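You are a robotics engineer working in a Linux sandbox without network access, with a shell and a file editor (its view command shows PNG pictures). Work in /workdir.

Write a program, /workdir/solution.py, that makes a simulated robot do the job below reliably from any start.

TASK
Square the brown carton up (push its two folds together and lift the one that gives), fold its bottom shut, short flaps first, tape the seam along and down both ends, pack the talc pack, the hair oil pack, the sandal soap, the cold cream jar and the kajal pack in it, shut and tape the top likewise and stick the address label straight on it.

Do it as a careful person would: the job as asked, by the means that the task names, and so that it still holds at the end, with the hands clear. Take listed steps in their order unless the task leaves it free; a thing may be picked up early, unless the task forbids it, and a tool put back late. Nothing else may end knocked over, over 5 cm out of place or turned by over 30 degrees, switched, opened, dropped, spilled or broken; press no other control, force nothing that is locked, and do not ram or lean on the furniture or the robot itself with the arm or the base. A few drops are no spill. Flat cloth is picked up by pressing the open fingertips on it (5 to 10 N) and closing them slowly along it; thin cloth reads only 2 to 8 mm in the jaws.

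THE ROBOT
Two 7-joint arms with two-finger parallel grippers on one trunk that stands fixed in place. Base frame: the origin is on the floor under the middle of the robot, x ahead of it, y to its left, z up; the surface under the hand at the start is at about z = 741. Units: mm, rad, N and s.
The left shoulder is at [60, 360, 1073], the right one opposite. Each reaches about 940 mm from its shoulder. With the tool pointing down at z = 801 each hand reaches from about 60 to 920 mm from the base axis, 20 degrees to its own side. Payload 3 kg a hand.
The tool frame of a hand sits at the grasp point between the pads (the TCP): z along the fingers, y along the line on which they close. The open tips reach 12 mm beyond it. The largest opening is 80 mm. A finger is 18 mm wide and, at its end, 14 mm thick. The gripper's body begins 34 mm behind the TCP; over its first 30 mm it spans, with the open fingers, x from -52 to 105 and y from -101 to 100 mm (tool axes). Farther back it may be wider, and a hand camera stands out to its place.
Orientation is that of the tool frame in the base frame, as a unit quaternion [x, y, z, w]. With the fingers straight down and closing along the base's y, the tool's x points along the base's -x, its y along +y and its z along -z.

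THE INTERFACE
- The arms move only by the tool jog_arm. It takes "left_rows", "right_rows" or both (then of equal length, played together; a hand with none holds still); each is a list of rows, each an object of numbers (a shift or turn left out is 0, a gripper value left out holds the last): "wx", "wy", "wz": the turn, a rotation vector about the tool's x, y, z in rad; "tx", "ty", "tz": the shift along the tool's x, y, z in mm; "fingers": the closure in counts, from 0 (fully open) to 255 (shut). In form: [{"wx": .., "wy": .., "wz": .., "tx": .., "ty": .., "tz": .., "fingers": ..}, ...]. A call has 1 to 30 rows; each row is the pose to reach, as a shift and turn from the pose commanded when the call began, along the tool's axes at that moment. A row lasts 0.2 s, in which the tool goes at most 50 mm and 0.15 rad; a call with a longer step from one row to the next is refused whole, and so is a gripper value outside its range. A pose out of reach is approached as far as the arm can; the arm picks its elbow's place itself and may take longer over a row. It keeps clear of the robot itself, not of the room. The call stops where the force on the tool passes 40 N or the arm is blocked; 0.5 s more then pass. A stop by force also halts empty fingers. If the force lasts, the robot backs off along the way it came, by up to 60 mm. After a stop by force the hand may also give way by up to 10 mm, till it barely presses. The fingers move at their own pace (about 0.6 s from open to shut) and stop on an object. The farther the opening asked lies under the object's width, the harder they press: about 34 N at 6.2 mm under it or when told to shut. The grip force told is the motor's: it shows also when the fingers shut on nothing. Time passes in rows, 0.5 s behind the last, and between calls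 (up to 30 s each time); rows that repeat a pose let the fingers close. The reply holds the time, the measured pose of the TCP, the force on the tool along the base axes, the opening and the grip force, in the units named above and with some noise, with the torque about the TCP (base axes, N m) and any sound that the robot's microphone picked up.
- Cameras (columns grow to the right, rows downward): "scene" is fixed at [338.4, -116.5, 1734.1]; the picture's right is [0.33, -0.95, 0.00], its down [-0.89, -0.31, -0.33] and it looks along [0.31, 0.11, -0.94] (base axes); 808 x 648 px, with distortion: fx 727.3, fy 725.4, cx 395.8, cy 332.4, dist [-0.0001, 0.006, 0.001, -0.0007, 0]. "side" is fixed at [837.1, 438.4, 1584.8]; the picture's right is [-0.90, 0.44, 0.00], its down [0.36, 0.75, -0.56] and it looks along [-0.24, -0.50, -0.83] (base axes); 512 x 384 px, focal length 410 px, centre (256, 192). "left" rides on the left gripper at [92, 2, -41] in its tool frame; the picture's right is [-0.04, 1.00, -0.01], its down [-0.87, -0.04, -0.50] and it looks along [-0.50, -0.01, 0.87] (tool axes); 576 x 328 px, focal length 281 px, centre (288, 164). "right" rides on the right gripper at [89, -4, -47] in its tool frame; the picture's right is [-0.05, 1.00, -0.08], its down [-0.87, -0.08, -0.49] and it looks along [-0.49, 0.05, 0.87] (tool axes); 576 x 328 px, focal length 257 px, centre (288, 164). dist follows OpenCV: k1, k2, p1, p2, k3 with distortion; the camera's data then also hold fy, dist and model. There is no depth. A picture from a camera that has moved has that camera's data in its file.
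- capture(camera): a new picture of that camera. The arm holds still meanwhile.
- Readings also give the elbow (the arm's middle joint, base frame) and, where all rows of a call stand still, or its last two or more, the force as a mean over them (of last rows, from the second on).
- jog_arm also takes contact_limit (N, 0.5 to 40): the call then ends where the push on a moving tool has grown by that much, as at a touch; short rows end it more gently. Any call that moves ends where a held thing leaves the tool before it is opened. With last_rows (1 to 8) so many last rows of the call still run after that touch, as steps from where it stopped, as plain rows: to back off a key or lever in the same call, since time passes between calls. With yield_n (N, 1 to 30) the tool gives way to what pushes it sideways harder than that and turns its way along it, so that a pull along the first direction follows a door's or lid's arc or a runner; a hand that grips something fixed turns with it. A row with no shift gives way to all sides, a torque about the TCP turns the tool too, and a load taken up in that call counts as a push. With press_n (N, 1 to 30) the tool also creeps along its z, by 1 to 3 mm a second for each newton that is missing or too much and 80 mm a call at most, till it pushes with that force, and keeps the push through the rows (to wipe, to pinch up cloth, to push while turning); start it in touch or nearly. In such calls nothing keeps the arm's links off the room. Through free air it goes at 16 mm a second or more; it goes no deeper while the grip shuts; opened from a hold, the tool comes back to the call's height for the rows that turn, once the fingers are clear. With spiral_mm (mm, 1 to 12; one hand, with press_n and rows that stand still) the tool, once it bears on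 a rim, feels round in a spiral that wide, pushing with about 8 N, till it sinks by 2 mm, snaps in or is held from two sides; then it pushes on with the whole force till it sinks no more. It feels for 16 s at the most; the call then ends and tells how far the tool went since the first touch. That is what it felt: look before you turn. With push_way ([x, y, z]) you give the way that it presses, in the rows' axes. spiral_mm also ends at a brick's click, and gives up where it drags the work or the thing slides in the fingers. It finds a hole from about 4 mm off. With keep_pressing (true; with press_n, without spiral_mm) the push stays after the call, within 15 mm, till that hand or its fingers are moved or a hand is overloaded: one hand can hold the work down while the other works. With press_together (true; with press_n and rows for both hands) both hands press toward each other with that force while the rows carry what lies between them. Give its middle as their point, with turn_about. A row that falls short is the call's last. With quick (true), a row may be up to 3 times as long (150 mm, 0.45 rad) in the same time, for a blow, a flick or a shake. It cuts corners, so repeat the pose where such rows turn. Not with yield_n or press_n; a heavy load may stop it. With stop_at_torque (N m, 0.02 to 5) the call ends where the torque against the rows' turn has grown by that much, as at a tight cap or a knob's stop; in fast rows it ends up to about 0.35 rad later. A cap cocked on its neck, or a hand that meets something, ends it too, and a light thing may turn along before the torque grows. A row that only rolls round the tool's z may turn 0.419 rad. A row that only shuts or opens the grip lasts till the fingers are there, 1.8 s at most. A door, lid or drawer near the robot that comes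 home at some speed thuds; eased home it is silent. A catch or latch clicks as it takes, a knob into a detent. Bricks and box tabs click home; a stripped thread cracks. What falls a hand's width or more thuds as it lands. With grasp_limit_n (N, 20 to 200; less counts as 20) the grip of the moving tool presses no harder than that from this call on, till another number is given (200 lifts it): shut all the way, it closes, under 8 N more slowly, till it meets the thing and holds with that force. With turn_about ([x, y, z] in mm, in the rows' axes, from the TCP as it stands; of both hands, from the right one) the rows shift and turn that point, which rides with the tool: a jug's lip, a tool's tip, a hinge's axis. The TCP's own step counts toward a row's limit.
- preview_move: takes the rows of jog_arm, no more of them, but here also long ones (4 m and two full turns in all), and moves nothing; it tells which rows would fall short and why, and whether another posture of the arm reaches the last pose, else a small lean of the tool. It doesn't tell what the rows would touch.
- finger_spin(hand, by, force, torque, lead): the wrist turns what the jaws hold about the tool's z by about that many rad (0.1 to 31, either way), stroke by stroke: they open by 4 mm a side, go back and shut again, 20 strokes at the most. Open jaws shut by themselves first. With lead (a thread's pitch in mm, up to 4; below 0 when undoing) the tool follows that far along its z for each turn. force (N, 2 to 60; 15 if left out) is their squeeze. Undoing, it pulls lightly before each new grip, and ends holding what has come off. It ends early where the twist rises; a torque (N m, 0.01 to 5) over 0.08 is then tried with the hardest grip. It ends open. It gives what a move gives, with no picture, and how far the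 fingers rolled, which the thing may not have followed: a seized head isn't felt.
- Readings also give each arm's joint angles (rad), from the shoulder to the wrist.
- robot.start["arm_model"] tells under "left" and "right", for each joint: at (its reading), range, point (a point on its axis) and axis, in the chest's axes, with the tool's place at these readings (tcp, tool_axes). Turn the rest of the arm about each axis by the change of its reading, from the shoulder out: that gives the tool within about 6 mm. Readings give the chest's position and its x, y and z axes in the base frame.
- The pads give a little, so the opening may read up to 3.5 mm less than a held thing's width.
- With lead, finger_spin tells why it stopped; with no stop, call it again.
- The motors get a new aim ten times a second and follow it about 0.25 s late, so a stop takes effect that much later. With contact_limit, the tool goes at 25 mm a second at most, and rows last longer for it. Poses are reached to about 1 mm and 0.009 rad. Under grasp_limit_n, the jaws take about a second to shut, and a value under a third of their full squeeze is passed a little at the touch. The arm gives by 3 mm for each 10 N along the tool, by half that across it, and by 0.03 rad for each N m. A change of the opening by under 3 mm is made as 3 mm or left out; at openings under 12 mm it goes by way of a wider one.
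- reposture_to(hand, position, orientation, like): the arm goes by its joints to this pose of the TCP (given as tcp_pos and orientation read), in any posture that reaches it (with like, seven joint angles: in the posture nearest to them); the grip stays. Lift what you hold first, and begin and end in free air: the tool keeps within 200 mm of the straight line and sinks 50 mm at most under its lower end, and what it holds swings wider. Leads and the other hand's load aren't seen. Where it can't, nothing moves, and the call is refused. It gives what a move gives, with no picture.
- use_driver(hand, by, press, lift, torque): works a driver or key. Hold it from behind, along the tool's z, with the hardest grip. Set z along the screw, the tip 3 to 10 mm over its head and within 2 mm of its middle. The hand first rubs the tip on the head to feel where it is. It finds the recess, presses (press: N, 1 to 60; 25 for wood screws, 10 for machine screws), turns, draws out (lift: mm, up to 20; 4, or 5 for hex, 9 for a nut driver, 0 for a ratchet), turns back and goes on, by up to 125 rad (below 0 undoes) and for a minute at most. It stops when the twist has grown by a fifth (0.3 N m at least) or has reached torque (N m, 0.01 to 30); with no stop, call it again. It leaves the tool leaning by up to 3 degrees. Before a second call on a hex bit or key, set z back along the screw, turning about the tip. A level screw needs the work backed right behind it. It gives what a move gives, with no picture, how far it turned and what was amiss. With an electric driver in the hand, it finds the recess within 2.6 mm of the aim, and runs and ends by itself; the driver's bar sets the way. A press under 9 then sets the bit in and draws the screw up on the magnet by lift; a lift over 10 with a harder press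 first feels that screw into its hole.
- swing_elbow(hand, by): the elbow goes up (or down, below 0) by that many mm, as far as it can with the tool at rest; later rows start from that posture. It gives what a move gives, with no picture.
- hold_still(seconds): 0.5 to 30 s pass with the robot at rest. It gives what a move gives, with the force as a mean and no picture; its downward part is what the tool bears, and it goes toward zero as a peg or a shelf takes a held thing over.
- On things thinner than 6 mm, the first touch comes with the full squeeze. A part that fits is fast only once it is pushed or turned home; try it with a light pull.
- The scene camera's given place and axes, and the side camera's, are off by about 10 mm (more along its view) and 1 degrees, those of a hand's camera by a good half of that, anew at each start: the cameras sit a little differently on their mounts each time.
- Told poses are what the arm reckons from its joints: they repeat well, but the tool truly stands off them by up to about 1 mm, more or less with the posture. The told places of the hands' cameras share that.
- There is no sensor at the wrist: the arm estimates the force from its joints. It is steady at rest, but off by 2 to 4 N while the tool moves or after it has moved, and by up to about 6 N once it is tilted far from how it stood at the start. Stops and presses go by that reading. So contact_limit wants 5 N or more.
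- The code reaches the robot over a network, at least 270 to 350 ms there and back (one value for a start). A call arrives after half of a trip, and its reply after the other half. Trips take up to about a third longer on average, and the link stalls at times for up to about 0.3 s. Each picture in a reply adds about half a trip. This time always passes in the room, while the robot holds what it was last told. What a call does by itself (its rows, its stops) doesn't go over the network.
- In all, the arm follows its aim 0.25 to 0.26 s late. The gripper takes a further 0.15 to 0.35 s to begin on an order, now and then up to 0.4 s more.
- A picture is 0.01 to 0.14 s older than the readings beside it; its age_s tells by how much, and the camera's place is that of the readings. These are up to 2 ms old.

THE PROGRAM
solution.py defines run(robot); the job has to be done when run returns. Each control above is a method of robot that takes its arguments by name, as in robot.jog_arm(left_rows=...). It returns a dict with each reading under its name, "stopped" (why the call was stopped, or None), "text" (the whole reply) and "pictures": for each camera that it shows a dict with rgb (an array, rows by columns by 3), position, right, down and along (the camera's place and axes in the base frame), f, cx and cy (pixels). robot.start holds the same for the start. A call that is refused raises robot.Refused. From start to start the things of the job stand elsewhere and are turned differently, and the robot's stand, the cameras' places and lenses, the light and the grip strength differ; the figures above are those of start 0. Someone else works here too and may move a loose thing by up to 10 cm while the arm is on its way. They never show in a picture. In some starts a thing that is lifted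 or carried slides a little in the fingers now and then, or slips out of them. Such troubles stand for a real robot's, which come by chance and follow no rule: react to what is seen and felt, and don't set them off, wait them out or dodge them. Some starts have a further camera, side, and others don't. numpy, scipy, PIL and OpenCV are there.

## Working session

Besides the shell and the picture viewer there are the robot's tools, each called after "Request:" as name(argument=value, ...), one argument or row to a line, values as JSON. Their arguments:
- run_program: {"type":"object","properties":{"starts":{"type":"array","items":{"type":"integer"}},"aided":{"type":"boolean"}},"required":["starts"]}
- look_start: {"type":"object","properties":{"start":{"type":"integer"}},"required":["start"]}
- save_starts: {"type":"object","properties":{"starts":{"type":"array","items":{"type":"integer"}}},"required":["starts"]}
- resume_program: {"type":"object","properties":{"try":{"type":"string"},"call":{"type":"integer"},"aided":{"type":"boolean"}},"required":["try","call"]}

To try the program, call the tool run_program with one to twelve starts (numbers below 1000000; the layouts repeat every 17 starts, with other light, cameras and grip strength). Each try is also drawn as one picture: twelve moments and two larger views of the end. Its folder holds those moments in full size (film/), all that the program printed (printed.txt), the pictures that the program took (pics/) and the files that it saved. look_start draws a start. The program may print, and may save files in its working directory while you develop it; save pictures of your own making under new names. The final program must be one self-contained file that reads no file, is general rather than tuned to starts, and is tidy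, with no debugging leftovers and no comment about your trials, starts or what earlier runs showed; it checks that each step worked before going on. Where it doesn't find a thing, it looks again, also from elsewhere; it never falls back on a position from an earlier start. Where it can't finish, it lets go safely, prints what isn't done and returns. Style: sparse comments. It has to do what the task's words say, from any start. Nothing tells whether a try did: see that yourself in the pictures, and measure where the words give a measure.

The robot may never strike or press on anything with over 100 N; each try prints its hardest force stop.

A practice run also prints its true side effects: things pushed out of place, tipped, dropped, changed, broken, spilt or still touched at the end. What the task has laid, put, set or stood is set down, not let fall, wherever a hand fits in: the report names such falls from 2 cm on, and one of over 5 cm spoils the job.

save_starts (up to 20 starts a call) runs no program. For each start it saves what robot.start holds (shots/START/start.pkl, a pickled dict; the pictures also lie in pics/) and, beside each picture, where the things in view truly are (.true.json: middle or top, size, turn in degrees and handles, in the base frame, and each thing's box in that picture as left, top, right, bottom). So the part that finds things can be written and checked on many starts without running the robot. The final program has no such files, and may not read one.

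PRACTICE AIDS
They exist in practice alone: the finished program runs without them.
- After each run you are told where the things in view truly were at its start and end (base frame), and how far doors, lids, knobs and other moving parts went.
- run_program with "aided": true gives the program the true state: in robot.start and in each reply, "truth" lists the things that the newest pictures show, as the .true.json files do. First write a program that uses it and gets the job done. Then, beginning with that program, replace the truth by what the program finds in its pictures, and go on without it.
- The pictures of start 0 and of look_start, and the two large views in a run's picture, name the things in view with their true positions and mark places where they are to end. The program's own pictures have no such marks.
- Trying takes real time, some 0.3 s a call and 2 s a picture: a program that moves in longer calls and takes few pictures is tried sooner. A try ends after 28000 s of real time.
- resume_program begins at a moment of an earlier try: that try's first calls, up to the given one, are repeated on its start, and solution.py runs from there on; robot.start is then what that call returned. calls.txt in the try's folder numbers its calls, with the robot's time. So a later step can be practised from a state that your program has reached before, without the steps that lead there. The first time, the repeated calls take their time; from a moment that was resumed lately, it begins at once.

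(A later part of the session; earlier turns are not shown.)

```bash
cd /workdir && cat src/i_job.py src/g_goods.py
```

```text
# ---------------------------------------------------------------- the job

def label_hold(frame, x, z, tilt):
    return frame @ pose((x, 0, z), rot(EY, tilt) @ aim(EX, EY)) @ pose((0, 0, -12))


class Job:
    def __init__(self, robot):
        self.arms = Arms(robot)
        self.eyes = Eyes(self.arms)
        self.carton, self.gun, self.goods = (part(self.arms, self.eyes) for part in (Carton, Gun, Goods))
        self.label = self.bench = None
        self.attempt = 0

    def turned(self, yaw):
        """The carton's place when its seam points at the robot."""
        x, y, z = self.bench[:3, 3]
        return flat_pose(315 + x / 2, y, z, yaw)

    def survey(self):
        eyes = self.eyes
        self.label, self.gun.G, self.carton.K = eyes.survey(30 * self.attempt)
        self.gun.home, self.arms.high = self.gun.G, eyes.table + 315
        y = next((y for y in range(-280, -200, 5) if eyes.on_table([(790, y - 410)], 35)), -200)
        x = next((x for x in range(660, 680, 5) if eyes.on_table([(x, y)], 92)), 680)
        self.bench = flat_pose(x, y, eyes.table, 8)

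    def park_gun(self):
        self.gun.shift(flat_pose(650, self.bench[1, 3] - 410, self.eyes.table + HANDLE_Z, 5))

    def square(self):
        carton, bench = self.carton, self.bench
        flat = bench @ pose((0, -40, 0))
        room = [Block(bench, (270, 500, 100))] + self.goods.plan.foresee(carton_blocks(bench))
        self.goods.make_room([Block(blend(carton.K, flat, s), (256, 378, 14)) for s in np.linspace(0.15, 1, 7)], room)
        self.arms.rest("left")
        carton.drag(flat)
        self.goods.make_room(room, [])
        self.arms.rest("left")
        carton.drag(flat)
        carton.square(bench @ pose((0, -120, 0)))
        if carton.see_lying() < 55:
            raise Failed("the carton's walls don't stay up")

    def stand(self):
        self.carton.stand(self.bench)
        self.carton.see()

    def shut(self):
        if self.attempt:
            self.carton.see()
        self.gun.laid = 0
        self.carton.shut()
        self.carton.see()
        if min(self.carton.flaps[::2]) < 30:
            raise Failed("the long flaps don't stay folded")

    def slide(self, goal):
        if self.attempt:
            self.carton.see()
        if np.any(np.greater(gap(self.carton.K, goal), (10, 0.08))):
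            self.carton.slide(goal)
            self.carton.see()

    def tape(self):
        carton = self.carton
        self.slide(self.turned(52))
        self.gun.tape(carton.K @ pose((0, 0, carton.top)))
        if self.gun.laid < STRIP - self.attempt // 2:
            raise Failed("the tape isn't down all along")
        carton.flaps = np.full(4, 90.0)
        carton.see(camera=-EZ)
        if min(carton.flaps[::2]) < 65:
            raise Failed("the tape doesn't hold the flaps")

    def turn_over(self):
        self.slide(self.turned(85))
        self.carton.turn_over(self.turned(92))
        self.carton.see()

    def spread_long(self):
        self.carton.spread(short=False)
        self.carton.see(camera=-EZ)

    def swing(self):
        self.arms.rest("left")
        self.carton.swing(self.bench)
        self.carton.see(camera=-EZ)

    def spread_short(self):
        self.carton.spread(short=True)
        self.carton.see(camera=-EZ)

    def pack(self, name):
        self.goods.plan.later = self.goods.plan
        if name == SOAP:
            self.goods.widen(self.carton.K)
        self.goods.pack(name, self.carton, *BEDS[name])

    def unspread(self):
        for side, bend in ((1, 47), (-1, 42)):
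            self.carton.see(["right"], -EZ)
            self.carton.unspread(side, self.bench, bend)
        self.carton.see()

    def stick_label(self):
        arms, carton = self.arms, self.carton
        self.slide(shifted(self.turned(82), 40 * EY))
        L = self.label = self.eyes.label(self.label)
        peel = [label_hold(L, x, z, 33) for x, z in ((-80, 4), (-45, 4), (-43, 10), (-41, 22), (-45, 45), (-70, 80), (-90, 130))]
        arms.bring("left", peel, 24)
        arms.go({"left": peel[0]}, step=25)
        arms.go({"left": peel[1]}, step=5)
        arms.grip("left", 0, grasp_limit_n=20)
        arms.go({"left": peel[2:]}, step=6)
        carton.see(["right"])
        arms.rest("right")
        goal = carton.K @ flat_pose(33, 0, UPRIGHT, -90)
        lay = [label_hold(goal, *p) for p in ((-15, 110, 35), (-14, 76, 35), (-15, 68, 36), (-22, 56, 42), (-29, 42, 50), (-34, 28, 57),
                                              (-35, 24, 58), (-50, 24, 58), (-75, 24, 58))]
        arms.bring("left", lay, step=25, turn=0.08)
        arms.go({"left": lay[0]}, step=20)
        arms.go({"left": lay[1:7]}, step=3, turn=0.04)
        arms.grip("left", 16)
        arms.go({"left": lay[7:]}, step=4)
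        arms.go({"left": shifted(lay[-1], 60 * EZ)}, step=15)
        self.label = goal

    def smooth_label(self):
        arms = self.arms
        guess = np.array([*place_of(self.label), 0.4])
        arms.rest("left")
        fit = Fit([self.eyes.look("right", self.label[:3, 3], 60, rot(EZ, guess[3]) @ DOWN)], "label", label_shape)
        fits = [fit.refine(guess + (x, y, 0, 0, 0), guess, np.array([20, 20, 0, 10, 0.7])) for x, y in product((-9, 0, 9), repeat=2)]
        L = self.eyes.accept("label on the carton", fits, 0.6)[0]
        presses = [L @ pose((x, 0, 12), DOWN) for x in (0, 22, 44, -22, -44)]
        arms.bring("right", presses, 30)
        for press in presses:
            arms.go({"right": shifted(press, 8 * EZ)}, step=25)
            arms.move({"right": shifted(press, -9 * EZ)}, step=3, contact_limit=7)
            arms.go({"right": shifted(press, 8 * EZ)})

    def put_gun_back(self):
        self.arms.rest("left")
        self.gun.shift(self.gun.home)
        self.arms.rest("right")

    def steps(self):
        packing = [(f"pack the {name}", lambda name=name: self.pack(name)) for name in GOODS]
        return [("look over the table", self.survey), ("lay the tape gun aside", self.park_gun),
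                ("square the carton up", self.square), ("stand it bottom up", self.stand), ("fold the bottom shut", self.shut),
                ("tape the bottom", self.tape), ("turn the carton over", self.turn_over),
                ("spread the long flaps", self.spread_long), ("turn the carton round", self.swing),
                ("spread the short flaps", self.spread_short), *packing, ("raise the long flaps", self.unspread),
                ("fold the top shut", self.shut), ("tape the top", self.tape), ("stick the label on", self.stick_label),
                ("press the label down", self.smooth_label), ("put the tape gun back", self.put_gun_back)]

    def manage(self, what, step):
        for self.attempt in range(4):
            try:
                step()
                return True
            except (Failed, self.arms.robot.Refused) as trouble:
                print(f"Trying to {what}: {trouble}.")
            try:
                self.arms.let_go()
            except (Failed, self.arms.robot.Refused) as trouble:
                print(f"Letting go: {trouble}.")
        return False

    def run(self):
        steps = self.steps()
        while steps and self.manage(*steps[0]):
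            del steps[0]
        print("Not done: " + "; ".join(what for what, _ in steps) + "." if steps else "The parcel is packed, taped and labelled.")


def run(robot):
    Job(robot).run()


# ---------------------------------------------------------------- the goods

BEDS = {TALC: ((8, -36, 58), -20), OIL: ((8, 33, 62), 18), SOAP: ((8, 5, 47), 0), JAR: ((10, 6, 66), 2), KAJAL: ((8, -53, 74), -22)}
PACKING = [(22, 0)]
SHIFTING = [(0, 0), (16, 0), (32, 0), (44, 0), (0, 13), (0, -13), (24, 13), (24, -13)]
FARTHEST = 880.0


def hold_on(size, yaw, lean, roll=0):
    """The tool in a thing's frame, closing across it and leaning back from the camera's side."""
    height = max(size[2] - 2 - 6 * bool(roll), 17.0 + (size[1] / 2 + 22) * abs(sin(roll)))
    ahead = max(lean - 22, 0) / 2 * (size[0] > 1.2 * size[1])
    return flat_pose(0, 0, 0, yaw) @ pose((ahead, 0, height), rot(EX, roll) @ rot(EY, -lean) @ aim(-EZ, EX))


class Planner:
    """Finds how a hand gets at a good among the other loose and the fixed things."""

    def __init__(self, arms, on_table, loose, fixed):
        self.arms, self.on_table, self.loose, self.fixed = arms, on_table, loose, fixed
        self.later = self

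    def foresee(self, carton):
        """Plans with the carton as it will stand, and returns room round the goods that it would shut off."""
        self.later, room = Planner(self.arms, self.on_table, self.loose, {**self.fixed, "carton": carton}), []
        for name, thing in self.loose.items():
            alone = Planner(self.arms, self.on_table, {name: thing}, self.later.fixed)
            beyond = np.linalg.norm((thing.T[:3, 3] - self.arms.chain["left"].shoulder)[:2]) > 872 and thing.T[1, 3] < 70
            if beyond and not alone.holds(name, thing.T, HANDS, SHIFTING, 9):
                room.append(Block(pose(thing.T[:3, 3] - 80 * EY), (120, 200, 100)))
        return room

    def others(self, name):
        return [b for n, b in self.loose.items() if n != name] + sum(self.fixed.values(), [])

    def holds(self, name, T, hands, slants, slack=0.0):
        """The hands and holds that reach the thing within slack of T and keep clear of all else, the easiest first."""
        size, others, found = self.loose[name].size, [b.grown(slack) for b in self.others(name)], []
        for hand, (lean, roll), yaw in product(hands, slants, range(0, 360, 20 if name == JAR else 180)):
            chain, tool = self.arms.chain[hand], T @ hold_on(size, yaw, lean, roll)
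            if chain.span(tool) < 702 - 1.5 * slack:
                room = clearance(outline(chain, tool, size[1] + 16), others)
                if room >= 3:
                    cost = max(chain.span(tool), 620) / 10 + lean / 10 + abs(roll) / 3 - min(room, 15)
                    found.append((cost, hand, (yaw, lean, roll)))
        return [f[1:] for f in sorted(found)]

    def packing_hold(self, name, T, slack=0.0):
        holds = (hold_on(self.loose[name].size, *how) for _, how in self.holds(name, T, ["right"], PACKING, slack))
        return next((hold for hold in holds if self.arms.reaches("right", [T @ hold], 0.05 + slack / 60)), None)

    def spots(self, name, barred, apart):
        """Free places for the thing, the nearest first."""
        thing, others = self.loose[name], self.others(name)
        places = sorted(product(range(520, 880, 20), range(-100, 400, 20)), key=lambda p: np.hypot(*(p - thing.T[:2, 3])))
        for (x, y), yaw in product(places, (0,) if name == JAR else (25, 0, 45, -25, -60)):
            spot = Block(flat_pose(x, y, thing.T[2, 3], yaw), thing.size)
            points = spot.footprint()
            if (points[:, 0].max() < FARTHEST and self.on_table(points) and clearance(points, barred) > 12
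                    and clearance(points, others) > apart):
                yield spot.T

    def shift(self, name, barred):
        """A hand, its holds and a place; unless it only has to leave the barred room, one that it can be packed from."""
        thing, others = self.loose[name], self.others(name)
        holds = [(hand, hold_on(thing.size, *how), hold_on(thing.size, *how[:2]))
                 for hand, how in self.holds(name, thing.T, HANDS, SHIFTING)[:8]]
        holds = [h for h in holds if self.arms.reaches(h[0], [thing.T @ h[1]])]
        for choosy, apart in product((True, False) if barred else (True,), (30, 12) if holds else ()):
            for spot in self.spots(name, barred, apart):
                if choosy and self.later.packing_hold(name, spot, 5) is None:
                    continue
                turns = [spot @ flat_pose(0, 0, 0, yaw) for yaw in range(0, 360, 30 if name == JAR else 180)]
                for (hand, hold, down), T in product(holds, sorted(turns, key=lambda T: gap(T, thing.T)[1])):
                    chain = self.arms.chain[hand]
                    if (chain.span(T @ down) < 685 and clearance(outline(chain, T @ down, thing.size[1] + 16), others) > 7
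                            and gap(T, thing.T)[1] < 2.6 and self.arms.reaches(hand, [thing.T @ hold, T @ down])):
                        return hand, hold, down, T
        return None

    def touches(self, name):
        """Hands, poses and openings that put one pad's edge on the thing's top; a bare fingertip's edge has no grip."""
        thing, found = self.loose[name], []
        for roll, yaw, side, lean, within in product((14, 21, 28), range(0, 360, 15), (1, -1), (0, 10, -10, 20, -20), (24, 17, 11)):
            opening = min(40.0, (thing.size[2] - 4) / sin(roll) - 18)
            edge = min(thing.size[:2] / 2 / (np.abs(rot(EZ, yaw * (name != JAR))[:2, 0]) + 1e-6))
            hold = (flat_pose(0, 0, thing.size[2], yaw) @ pose((edge - within, 0, 0), rot(EY, roll) @ aim(-EZ, side * EY))
                    @ pose(R=rot(EY, lean)) @ pose((8 * np.sign(lean), side * opening / 2, -12)))
            for hand, chain in self.arms.chain.items():
                if chain.span(thing.T @ hold) < 704:
                    rest = outline(chain, thing.T @ hold, opening, [side])
                    room = min(clearance(rest, self.others(name) + [thing]), rest[:, 2].min() - thing.T[2, 3])
                    if room > 3:
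                        found.append((roll / 4 + lean ** 2 / 40 - within / 2 - min(room, 8), yaw, hand, hold, opening))
        return [f[1:] for f in sorted(found, key=lambda f: f[0])]

    def draw(self, name):
        """A touch, and a place that it draws the thing to and where that can be gripped."""
        thing, others, touches = self.loose[name], self.others(name), self.touches(name)
        near, far = min(clearance(thing.footprint(), others), 9) - 1, max(thing.footprint()[:, 0].max(), FARTHEST)
        for grips in ((["right"], PACKING), (HANDS, SHIFTING[:3]), (HANDS, SHIFTING)):
            for distance, course in product(range(20, 170, 15), range(0, 360, 15)):
                way = [shifted(thing.T, d * rot(EZ, course)[:, 0]) for d in np.linspace(0, distance, 6)]
                swept = [Block(T, thing.size).footprint() for T in way]
                if (swept[-1][:, 0].max() > far or clearance(np.vstack(swept), others) < near
                        or not self.on_table(way[-1][None, :3, 3]) or not self.holds(name, way[-1], *grips, 9)):
                    continue
                for yaw, hand, hold, opening in touches:
                    if (abs(wrap(heading(thing.T[:, 0]) + yaw - course)) < 50
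                            and all(clearance(outline(self.arms.chain[hand], T @ hold, opening), others) > 3 for T in way)
                            and self.arms.reaches(hand, [way[0] @ hold, way[-1] @ hold])):
                        return hand, hold, opening, way[-1]
        return None


class Goods:
    def __init__(self, arms, eyes):
        self.arms, self.eyes, self.loose = arms, eyes, eyes.goods
        self.plan = Planner(arms, eyes.on_table, eyes.goods, eyes.fixed)

    def hover(self, name, hand, hold, then, opening):
        """Looks at the thing from just before that hold; False if it isn't where it was."""
        arms, was = self.arms, self.loose[name]
        arms.rest(HANDS[hand == "left"])
        before = was.T @ pose((0, 0, 60)) @ hold @ pose((0, 0, -60))

        def approach():
            arms.bring(hand, [before, was.T @ hold] + then, opening)
            arms.go({hand: before})

        approach()
        moved, turned = gap(was.T, self.eyes.good(name, hand).T)
        if moved > 8 or turned > 0.15:
            return False
        if gap(arms.cmd[hand], before)[0] > 1:
            arms.rest(HANDS[hand == "left"])
            approach()
        return True

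    def pick(self, name, hand, hold, then):
        arms = self.arms
        if not self.hover(name, hand, hold, then, self.loose[name].size[1] + 16):
            return False
        thing = self.loose[name]
        arms.go({hand: shifted(thing.T @ hold, 45 * EZ)}, step=25)
        arms.go({hand: thing.T @ hold}, step=5, contact_limit=8)
        arms.take(hand, thing.size[1], 20)
        arms.go({hand: shifted(thing.T @ hold, 12 * EZ)}, step=3)
        return True

    def shift(self, name, hand, hold, down, spot):
        arms = self.arms
        if self.pick(name, hand, hold, [spot @ down]):
            thing = self.loose[name]
            for height in range(12, 220, 14):
                way = [shifted(blend(thing.T, spot, s), height * EZ) for s in np.linspace(0, 1, 16)]
                swept = [outline(arms.chain[hand], T @ H, thing.size[1]) for T in way for H in (hold, down)]
                if clearance(np.vstack(swept + [Block(T, thing.size).footprint() for T in way]), self.plan.others(name)) > 10:
                    break
            arms.go({hand: [way[0] @ hold, way[-1] @ down]}, step=20, turn=0.09)
            arms.set_down(hand, spot @ down)
            self.loose[name] = Block(spot, thing.size)

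    def draw(self, name, hand, hold, opening, spot):
        arms = self.arms
        if self.hover(name, hand, hold, [spot @ hold], opening):
            thing = self.loose[name]
            arms.go({hand: shifted(thing.T @ hold, 30 * EZ)}, step=20)
            if arms.move({hand: shifted(thing.T @ hold, -7 * EZ)}, step=2, contact_limit=5):
                arms.move({hand: shifted(arms.cmd[hand], spot[:3, 3] - thing.T[:3, 3])}, step=5, press_n=6,
                          push_way=(-arms.cmd[hand][2, :3]).tolist()); print('   drawn to', spot[:2, 3])
            arms.go({hand: shifted(arms.cmd[hand], 60 * EZ) @ pose((0, 0, -60))}, step=20)
            self.loose[name] = Block(spot, thing.size)
            self.eyes.good(name, hand)

    def move(self, name, barred):
        plan = self.plan.shift(name, barred)
        if plan:
            self.shift(name, *plan)
        elif not self.plan.holds(name, self.loose[name].T, HANDS, SHIFTING[:1], 9):
            plan = self.plan.draw(name)
            if plan:
                self.draw(name, *plan)
        return bool(plan)

    def ease(self, name, barred):
        """One step toward having the thing where it is wanted: moves it, or else a neighbour."""
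        thing = self.loose[name]
        if self.move(name, barred):
            return
        around = Block(pose(thing.T[:3, 3] - 50 * EX), (300, 230, 100))
        for other in sorted(set(self.loose) - {name}, key=lambda n: gap(self.loose[n].T, thing.T)[0]):
            if clearance(self.loose[other].footprint(), [around]) < 0 and self.move(other, barred + [around]):
                return
        raise Failed(f"no hand gets at the {name}")

    def make_room(self, zone, barred):
        for _ in range(14):
            inside = [n for n, b in self.loose.items() if clearance(b.footprint(), zone) < 0]
            if not inside:
                return
            self.ease(max(inside, key=lambda n: bool(self.plan.holds(n, self.loose[n].T, HANDS, SHIFTING))), zone + barred)
        raise Failed("the goods can't be moved off the place for the carton")

    def pack(self, name, carton, place, roll):
        """Lays the thing across the carton; the hand, which barely fits, rolls to reach toward an end."""
        arms = self.arms
        inside = pose(place, rot(EX, roll) @ rot(EY, -PACKING[0][0]) @ aim(-EZ, EX))
        for _ in range(10):
            if name not in self.loose:
                return
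            hold = self.plan.packing_hold(name, self.loose[name].T)
            if hold is None:
                self.ease(name, [])
            elif self.pick(name, "right", hold, []):
                thing = self.loose[name]
                arms.bring("right", [carton.K @ inside], step=22, turn=0.09)
                arms.go({"right": shifted(carton.K @ inside, 170 * EZ)}, step=22)
                held = Block(arms.cmd["right"] @ inv(hold), thing.size).grown(4)
                carton.locate([self.eyes.snap("right")], [corners(held)])
                K, goal = carton.K, carton.K @ inside
                arms.go({"right": shifted(goal, 85 * EZ)}, step=22)
                why = arms.move({"right": goal}, step=5, contact_limit=12); print('   placed', name, bool(why), gap(arms.cmd['right'], goal)[0], arms.force('right'), arms.joints('right'))
                del self.loose[name]
                arms.grip("right", arms.width("right") + 8)
                arms.go({"right": shifted(arms.cmd["right"], 14 * K[:3, :3] @ rot(EX, roll)[:, 2])}, step=4)
                arms.go({"right": shifted(arms.cmd["right"], 170 * EZ)}, step=20)
        raise Failed(f"the {name} can't be picked up")

    def widen(self, K):
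        """Opens the fingers between the packs, to make a bed for the next."""
        arms = self.arms
        low = K @ pose((8, 5, 47), rot(EY, -22) @ aim(-EZ, EX))
        arms.go({"right": [shifted(low, 150 * EZ), shifted(low, 90 * EZ)]}, step=25, opening=0)
        why = arms.move({"right": low}, step=5, contact_limit=12); print('   widen', bool(why))
        arms.go({"right": [arms.cmd["right"]] * 12}, opening=np.linspace(15, 68, 12))
        arms.grip("right", 55)
        arms.go({"right": shifted(low, 180 * EZ)}, step=20)
```

```bash
cd /workdir && cat src/a_base.py src/b_arms.py
```

```text
import re
from itertools import combinations, product

import cv2
import numpy as np
from scipy import ndimage
from scipy.optimize import least_squares
from scipy.spatial.transform import Rotation

HANDS = ("left", "right")
EX, EY, EZ = np.eye(3)
rad, deg = np.radians, np.degrees
SIDES = tuple(zip(HANDS, (1, -1)))
TABLE = 741.0


class Failed(Exception):
    pass


class Unseen(Failed):
    pass


# ---------------------------------------------------------------- geometry

def unit(v):
    v = np.asarray(v, float)
    return v / np.linalg.norm(v)


def sin(angle):
    return np.sin(rad(angle))


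def cos(angle):
    return np.cos(rad(angle))


def wrap(angle, period=360.0):
    return (angle + period / 2) % period - period / 2


def heading(v):
    return deg(np.arctan2(v[1], v[0]))


def rot(axis, angle):
    return cv2.Rodrigues(unit(axis) * rad(angle))[0]


def pose(p=(0, 0, 0), R=np.eye(3)):
    T = np.eye(4)
    T[:3, :3], T[:3, 3] = R, p
    return T


def inv(T):
    return pose(-T[:3, :3].T @ T[:3, 3], T[:3, :3].T)


def apply(T, points):
    return np.asarray(points, float) @ T[:3, :3].T + T[:3, 3]


def flat_pose(x, y, z, yaw):
    return pose((x, y, z), rot(EZ, yaw))


def shifted(T, by):
    return pose(T[:3, 3] + np.asarray(by, float), T[:3, :3])


def turn_about(point, axis, angle):
    R = rot(axis, angle)
    return pose(np.asarray(point, float) - R @ point, R)


def aim(z, x):
    """Tool axes with the fingers along z and the camera's side toward x."""
    z = unit(z)
    y = unit(np.cross(z, x))
    return np.column_stack([np.cross(y, z), y, z])


def rotvec(R):
    return Rotation.from_matrix(R).as_rotvec()


def gap(A, B):
    return np.linalg.norm(A[:3, 3] - B[:3, 3]), np.linalg.norm(rotvec(A[:3, :3].T @ B[:3, :3]))


def blend(A, B, s):
    turn = Rotation.from_rotvec(rotvec(A[:3, :3].T @ B[:3, :3]) * s).as_matrix()
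    return pose(A[:3, 3] * (1 - s) + B[:3, 3] * s, A[:3, :3] @ turn)


DOWN = aim(-EZ, -EX)


# ---------------------------------------------------------------- arms

class Arms:
    """Moves the tools through poses of the base frame and keeps track of what is commanded."""

    def __init__(self, robot):
        self.robot = robot
        self.last = robot.start
        self.cmd = {h: self.measured(h) for h in HANDS}
        chest = pose(self.last["chest position"], np.array(self.last["chest axes"]).T)
        self.chain = {h: Chain(self.last["arm_model"][h], chest) for h in HANDS}
        self.high = TABLE + 310
        self.heard, self.taken = [], {}

    def measured(self, hand):
        return pose(self.last[hand + "_tcp_pos"], Rotation.from_quat(self.last[hand + "_orientation"]).as_matrix())

    def force(self, hand):
        return np.array(self.last[hand + "_force"], float)

    def width(self, hand):
        return self.last[hand + "_grip_width"]

    def joints(self, hand):
        return np.array(self.last[hand + "_joint angles"], float)

    def call(self, control, **args):
        reply = getattr(self.robot, control)(**args)
        self.last = {**self.last, **reply}
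        for sounds in re.findall(r"heard: (.*)", reply["text"]):
            self.heard += re.findall(r"\w+", sounds)
        for hand in [h for h in self.taken if self.width(h) < 8 or "left the tool" in reply["text"] and h + "_rows" in args]:
            del self.taken[hand]
            self.resync(hand)
            raise Failed(f"what the {hand} hand held has slipped out")
        return reply

    def rows(self, hand, poses, openings):
        rows = []
        for T, opening in zip(poses, openings):
            D = inv(self.cmd[hand]) @ T
            row = dict(zip(("tx", "ty", "tz", "wx", "wy", "wz"), map(float, np.r_[D[:3, 3], rotvec(D[:3, :3])])))
            if opening is not None:
                row["fingers"] = int(round(255 * (1 - np.clip(opening, 0, 80) / 80)))
            rows.append(row)
        return rows

    def move(self, ways, step=45.0, turn=0.14, opening=None, **options):
        """ways: a pose or a list of poses for each hand, or a list of such with one pose each.
        opening: one for all, or one for each pose. Returns why the move was stopped, or None."""
        if isinstance(ways, list):
            ways = {h: [w[h] for w in ways] for h in ways[0]}
        ways = {h: [w] if isinstance(w, np.ndarray) else list(w) for h, w in ways.items()}
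        legs = max(map(len, ways.values()))
        ways = {h: [self.cmd[h]] + w + w[-1:] * (legs - len(w)) for h, w in ways.items()}
        dense, openings = {h: [] for h in ways}, []
        for k in range(legs):
            spans = [gap(w[k], w[k + 1]) for w in ways.values()]
            n = max(1, int(np.ceil(max(max(d / step, a / turn) for d, a in spans) - 1e-6)))
            openings += [opening[k] if np.ndim(opening) else opening] * n
            for h, w in ways.items():
                dense[h] += [blend(w[k], w[k + 1], (i + 1) / n) for i in range(n)]
        k = 0
        while k < len(openings):
            part = {h: d[k:k + 30] for h, d in dense.items()}
            reply = self.call("jog_arm", **{h + "_rows": self.rows(h, d, openings[k:]) for h, d in part.items()}, **options)
            why = reply["stopped"] or ("out of reach" if "out of reach" in reply["text"] else None)
            for h, d in part.items():
                self.cmd[h] = d[-1]
                if why or "press_n" in options:
                    self.resync(h)
            row = re.search(r"stopped in row (\d+)", reply["text"])
            if why and "left the tool" not in reply["text"]:
                return why
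            k += int(row.group(1)) if row else 30
        return None

    def resync(self, hand):
        self.cmd[hand] = self.measured(hand)

    def grip(self, hand, opening, **options):
        self.taken.pop(hand, None)
        self.move({hand: self.cmd[hand]}, opening=opening, **options)

    def take(self, hand, width, force):
        self.grip(hand, 0, grasp_limit_n=force)
        if abs(self.width(hand) + 1 - width) > 6:
            self.grip(hand, width + 16)
            raise Failed(f"the {hand} hand has missed its hold")
        self.taken[hand] = self.cmd[hand]

    def set_down(self, hand, goal, play=16):
        self.go({hand: shifted(goal, 16 * EZ)}, step=22, turn=0.08)
        self.move({hand: shifted(goal, -EZ)}, step=4, contact_limit=8)
        self.grip(hand, self.width(hand) + play)
        self.go({hand: shifted(goal, 70 * EZ)}, step=22)

    def let_go(self):
        """Backs both hands off, and sets what they hold down where it was taken."""
        for hand in HANDS:
            self.resync(hand)
            if self.width(hand) < 8:
                self.grip(hand, 30)
            if hand not in self.taken and self.cmd[hand][2, 3] < self.high - 50:
                self.move({hand: self.cmd[hand] @ pose((0, 0, -50))}, step=10)
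        for hand in sorted(HANDS, key=self.taken.__contains__):
            if hand in self.taken:
                self.bring(hand, [self.taken[hand]], step=22, turn=0.08)
                self.set_down(hand, self.taken[hand])
            self.rest(hand)

    def go(self, ways, **options):
        why = self.move(ways, **options)
        if why:
            raise Failed("a move was stopped: " + why)

    def reposture(self, hand, goal, q, depth=0):
        try:
            reply = self.call("reposture_to", hand=hand, position=goal[:3, 3].tolist(), like=q.tolist(),
                              orientation=Rotation.from_matrix(goal[:3, :3]).as_quat().tolist())
        except self.robot.Refused as refusal:
            if depth > 2:
                raise Failed(f"the {hand} arm finds no way: {refusal}")
            chain, half = self.chain[hand], (self.joints(hand) + q) / 2
            middle = pose((self.cmd[hand][:3, 3] + goal[:3, 3]) / 2 + 40 * EZ, chain.forward(half)[0][:3, :3])
            half = chain.solve(middle, half, 40)[0]
            self.reposture(hand, chain.forward(half)[0], half, depth + 1)
            return self.reposture(hand, goal, q, depth + 1)
        self.cmd[hand] = goal
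        if reply["stopped"]:
            self.resync(hand)
            raise Failed("a move was stopped: " + reply["stopped"])

    def above(self, hand, T):
        inward = unit((self.chain[hand].shoulder - T[:3, 3]) * (1, 1, 0))
        rise = max(self.high - T[2, 3], 0.0)
        return shifted(T, rise * (EZ + 0.12 * inward))

    def reaches(self, hand, way, room=0.05):
        return self.chain[hand].posture([self.above(hand, way[0])] + way, self.joints(hand))[1] > room

    def bring(self, hand, way, opening=None, **options):
        """Takes the hand over everything to above the way's start, in a posture that can follow the way."""
        chain, goal = self.chain[hand], self.above(hand, way[0])
        if self.cmd[hand][2, 3] < self.high - 1:
            why = self.move({hand: self.above(hand, self.cmd[hand])}, **options)
            if why and (why != "out of reach" or self.cmd[hand][2, 3] < self.high - 200):
                raise Failed("a move was stopped: " + why)
        room = chain.follow(self.joints(hand), [goal] + way)[1]
        if gap(self.cmd[hand], goal)[1] > 2.6:
            room = -1.0
        q, best = chain.posture([goal] + way, self.joints(hand)) if room < 0.3 else (None, room)
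        if max(room, best) < 0:
            raise Failed(f"the {hand} hand can't reach {way[0][:3, 3].round()}")
        if room < 0 or room < best - 0.1:
            self.reposture(hand, goal, q)
        why = self.move({hand: goal}, opening=opening, **options)
        if why == "out of reach":
            self.reposture(hand, goal, chain.posture([goal] + way, self.joints(hand))[0])
            why = self.move({hand: goal}, opening=opening, **options)
        if why:
            raise Failed("a move was stopped: " + why)

    def bring_both(self, ways, opening):
        for hand in HANDS:
            self.bring(hand, [w[hand] for w in ways], opening)
        self.go(ways[0], step=35)

    def rest(self, hand):
        side = 1 if hand == "left" else -1
        place = pose((430, side * 520, self.high + 20), DOWN)
        if gap(self.cmd[hand], place)[0] > 20:
            self.bring(hand, [place])
```

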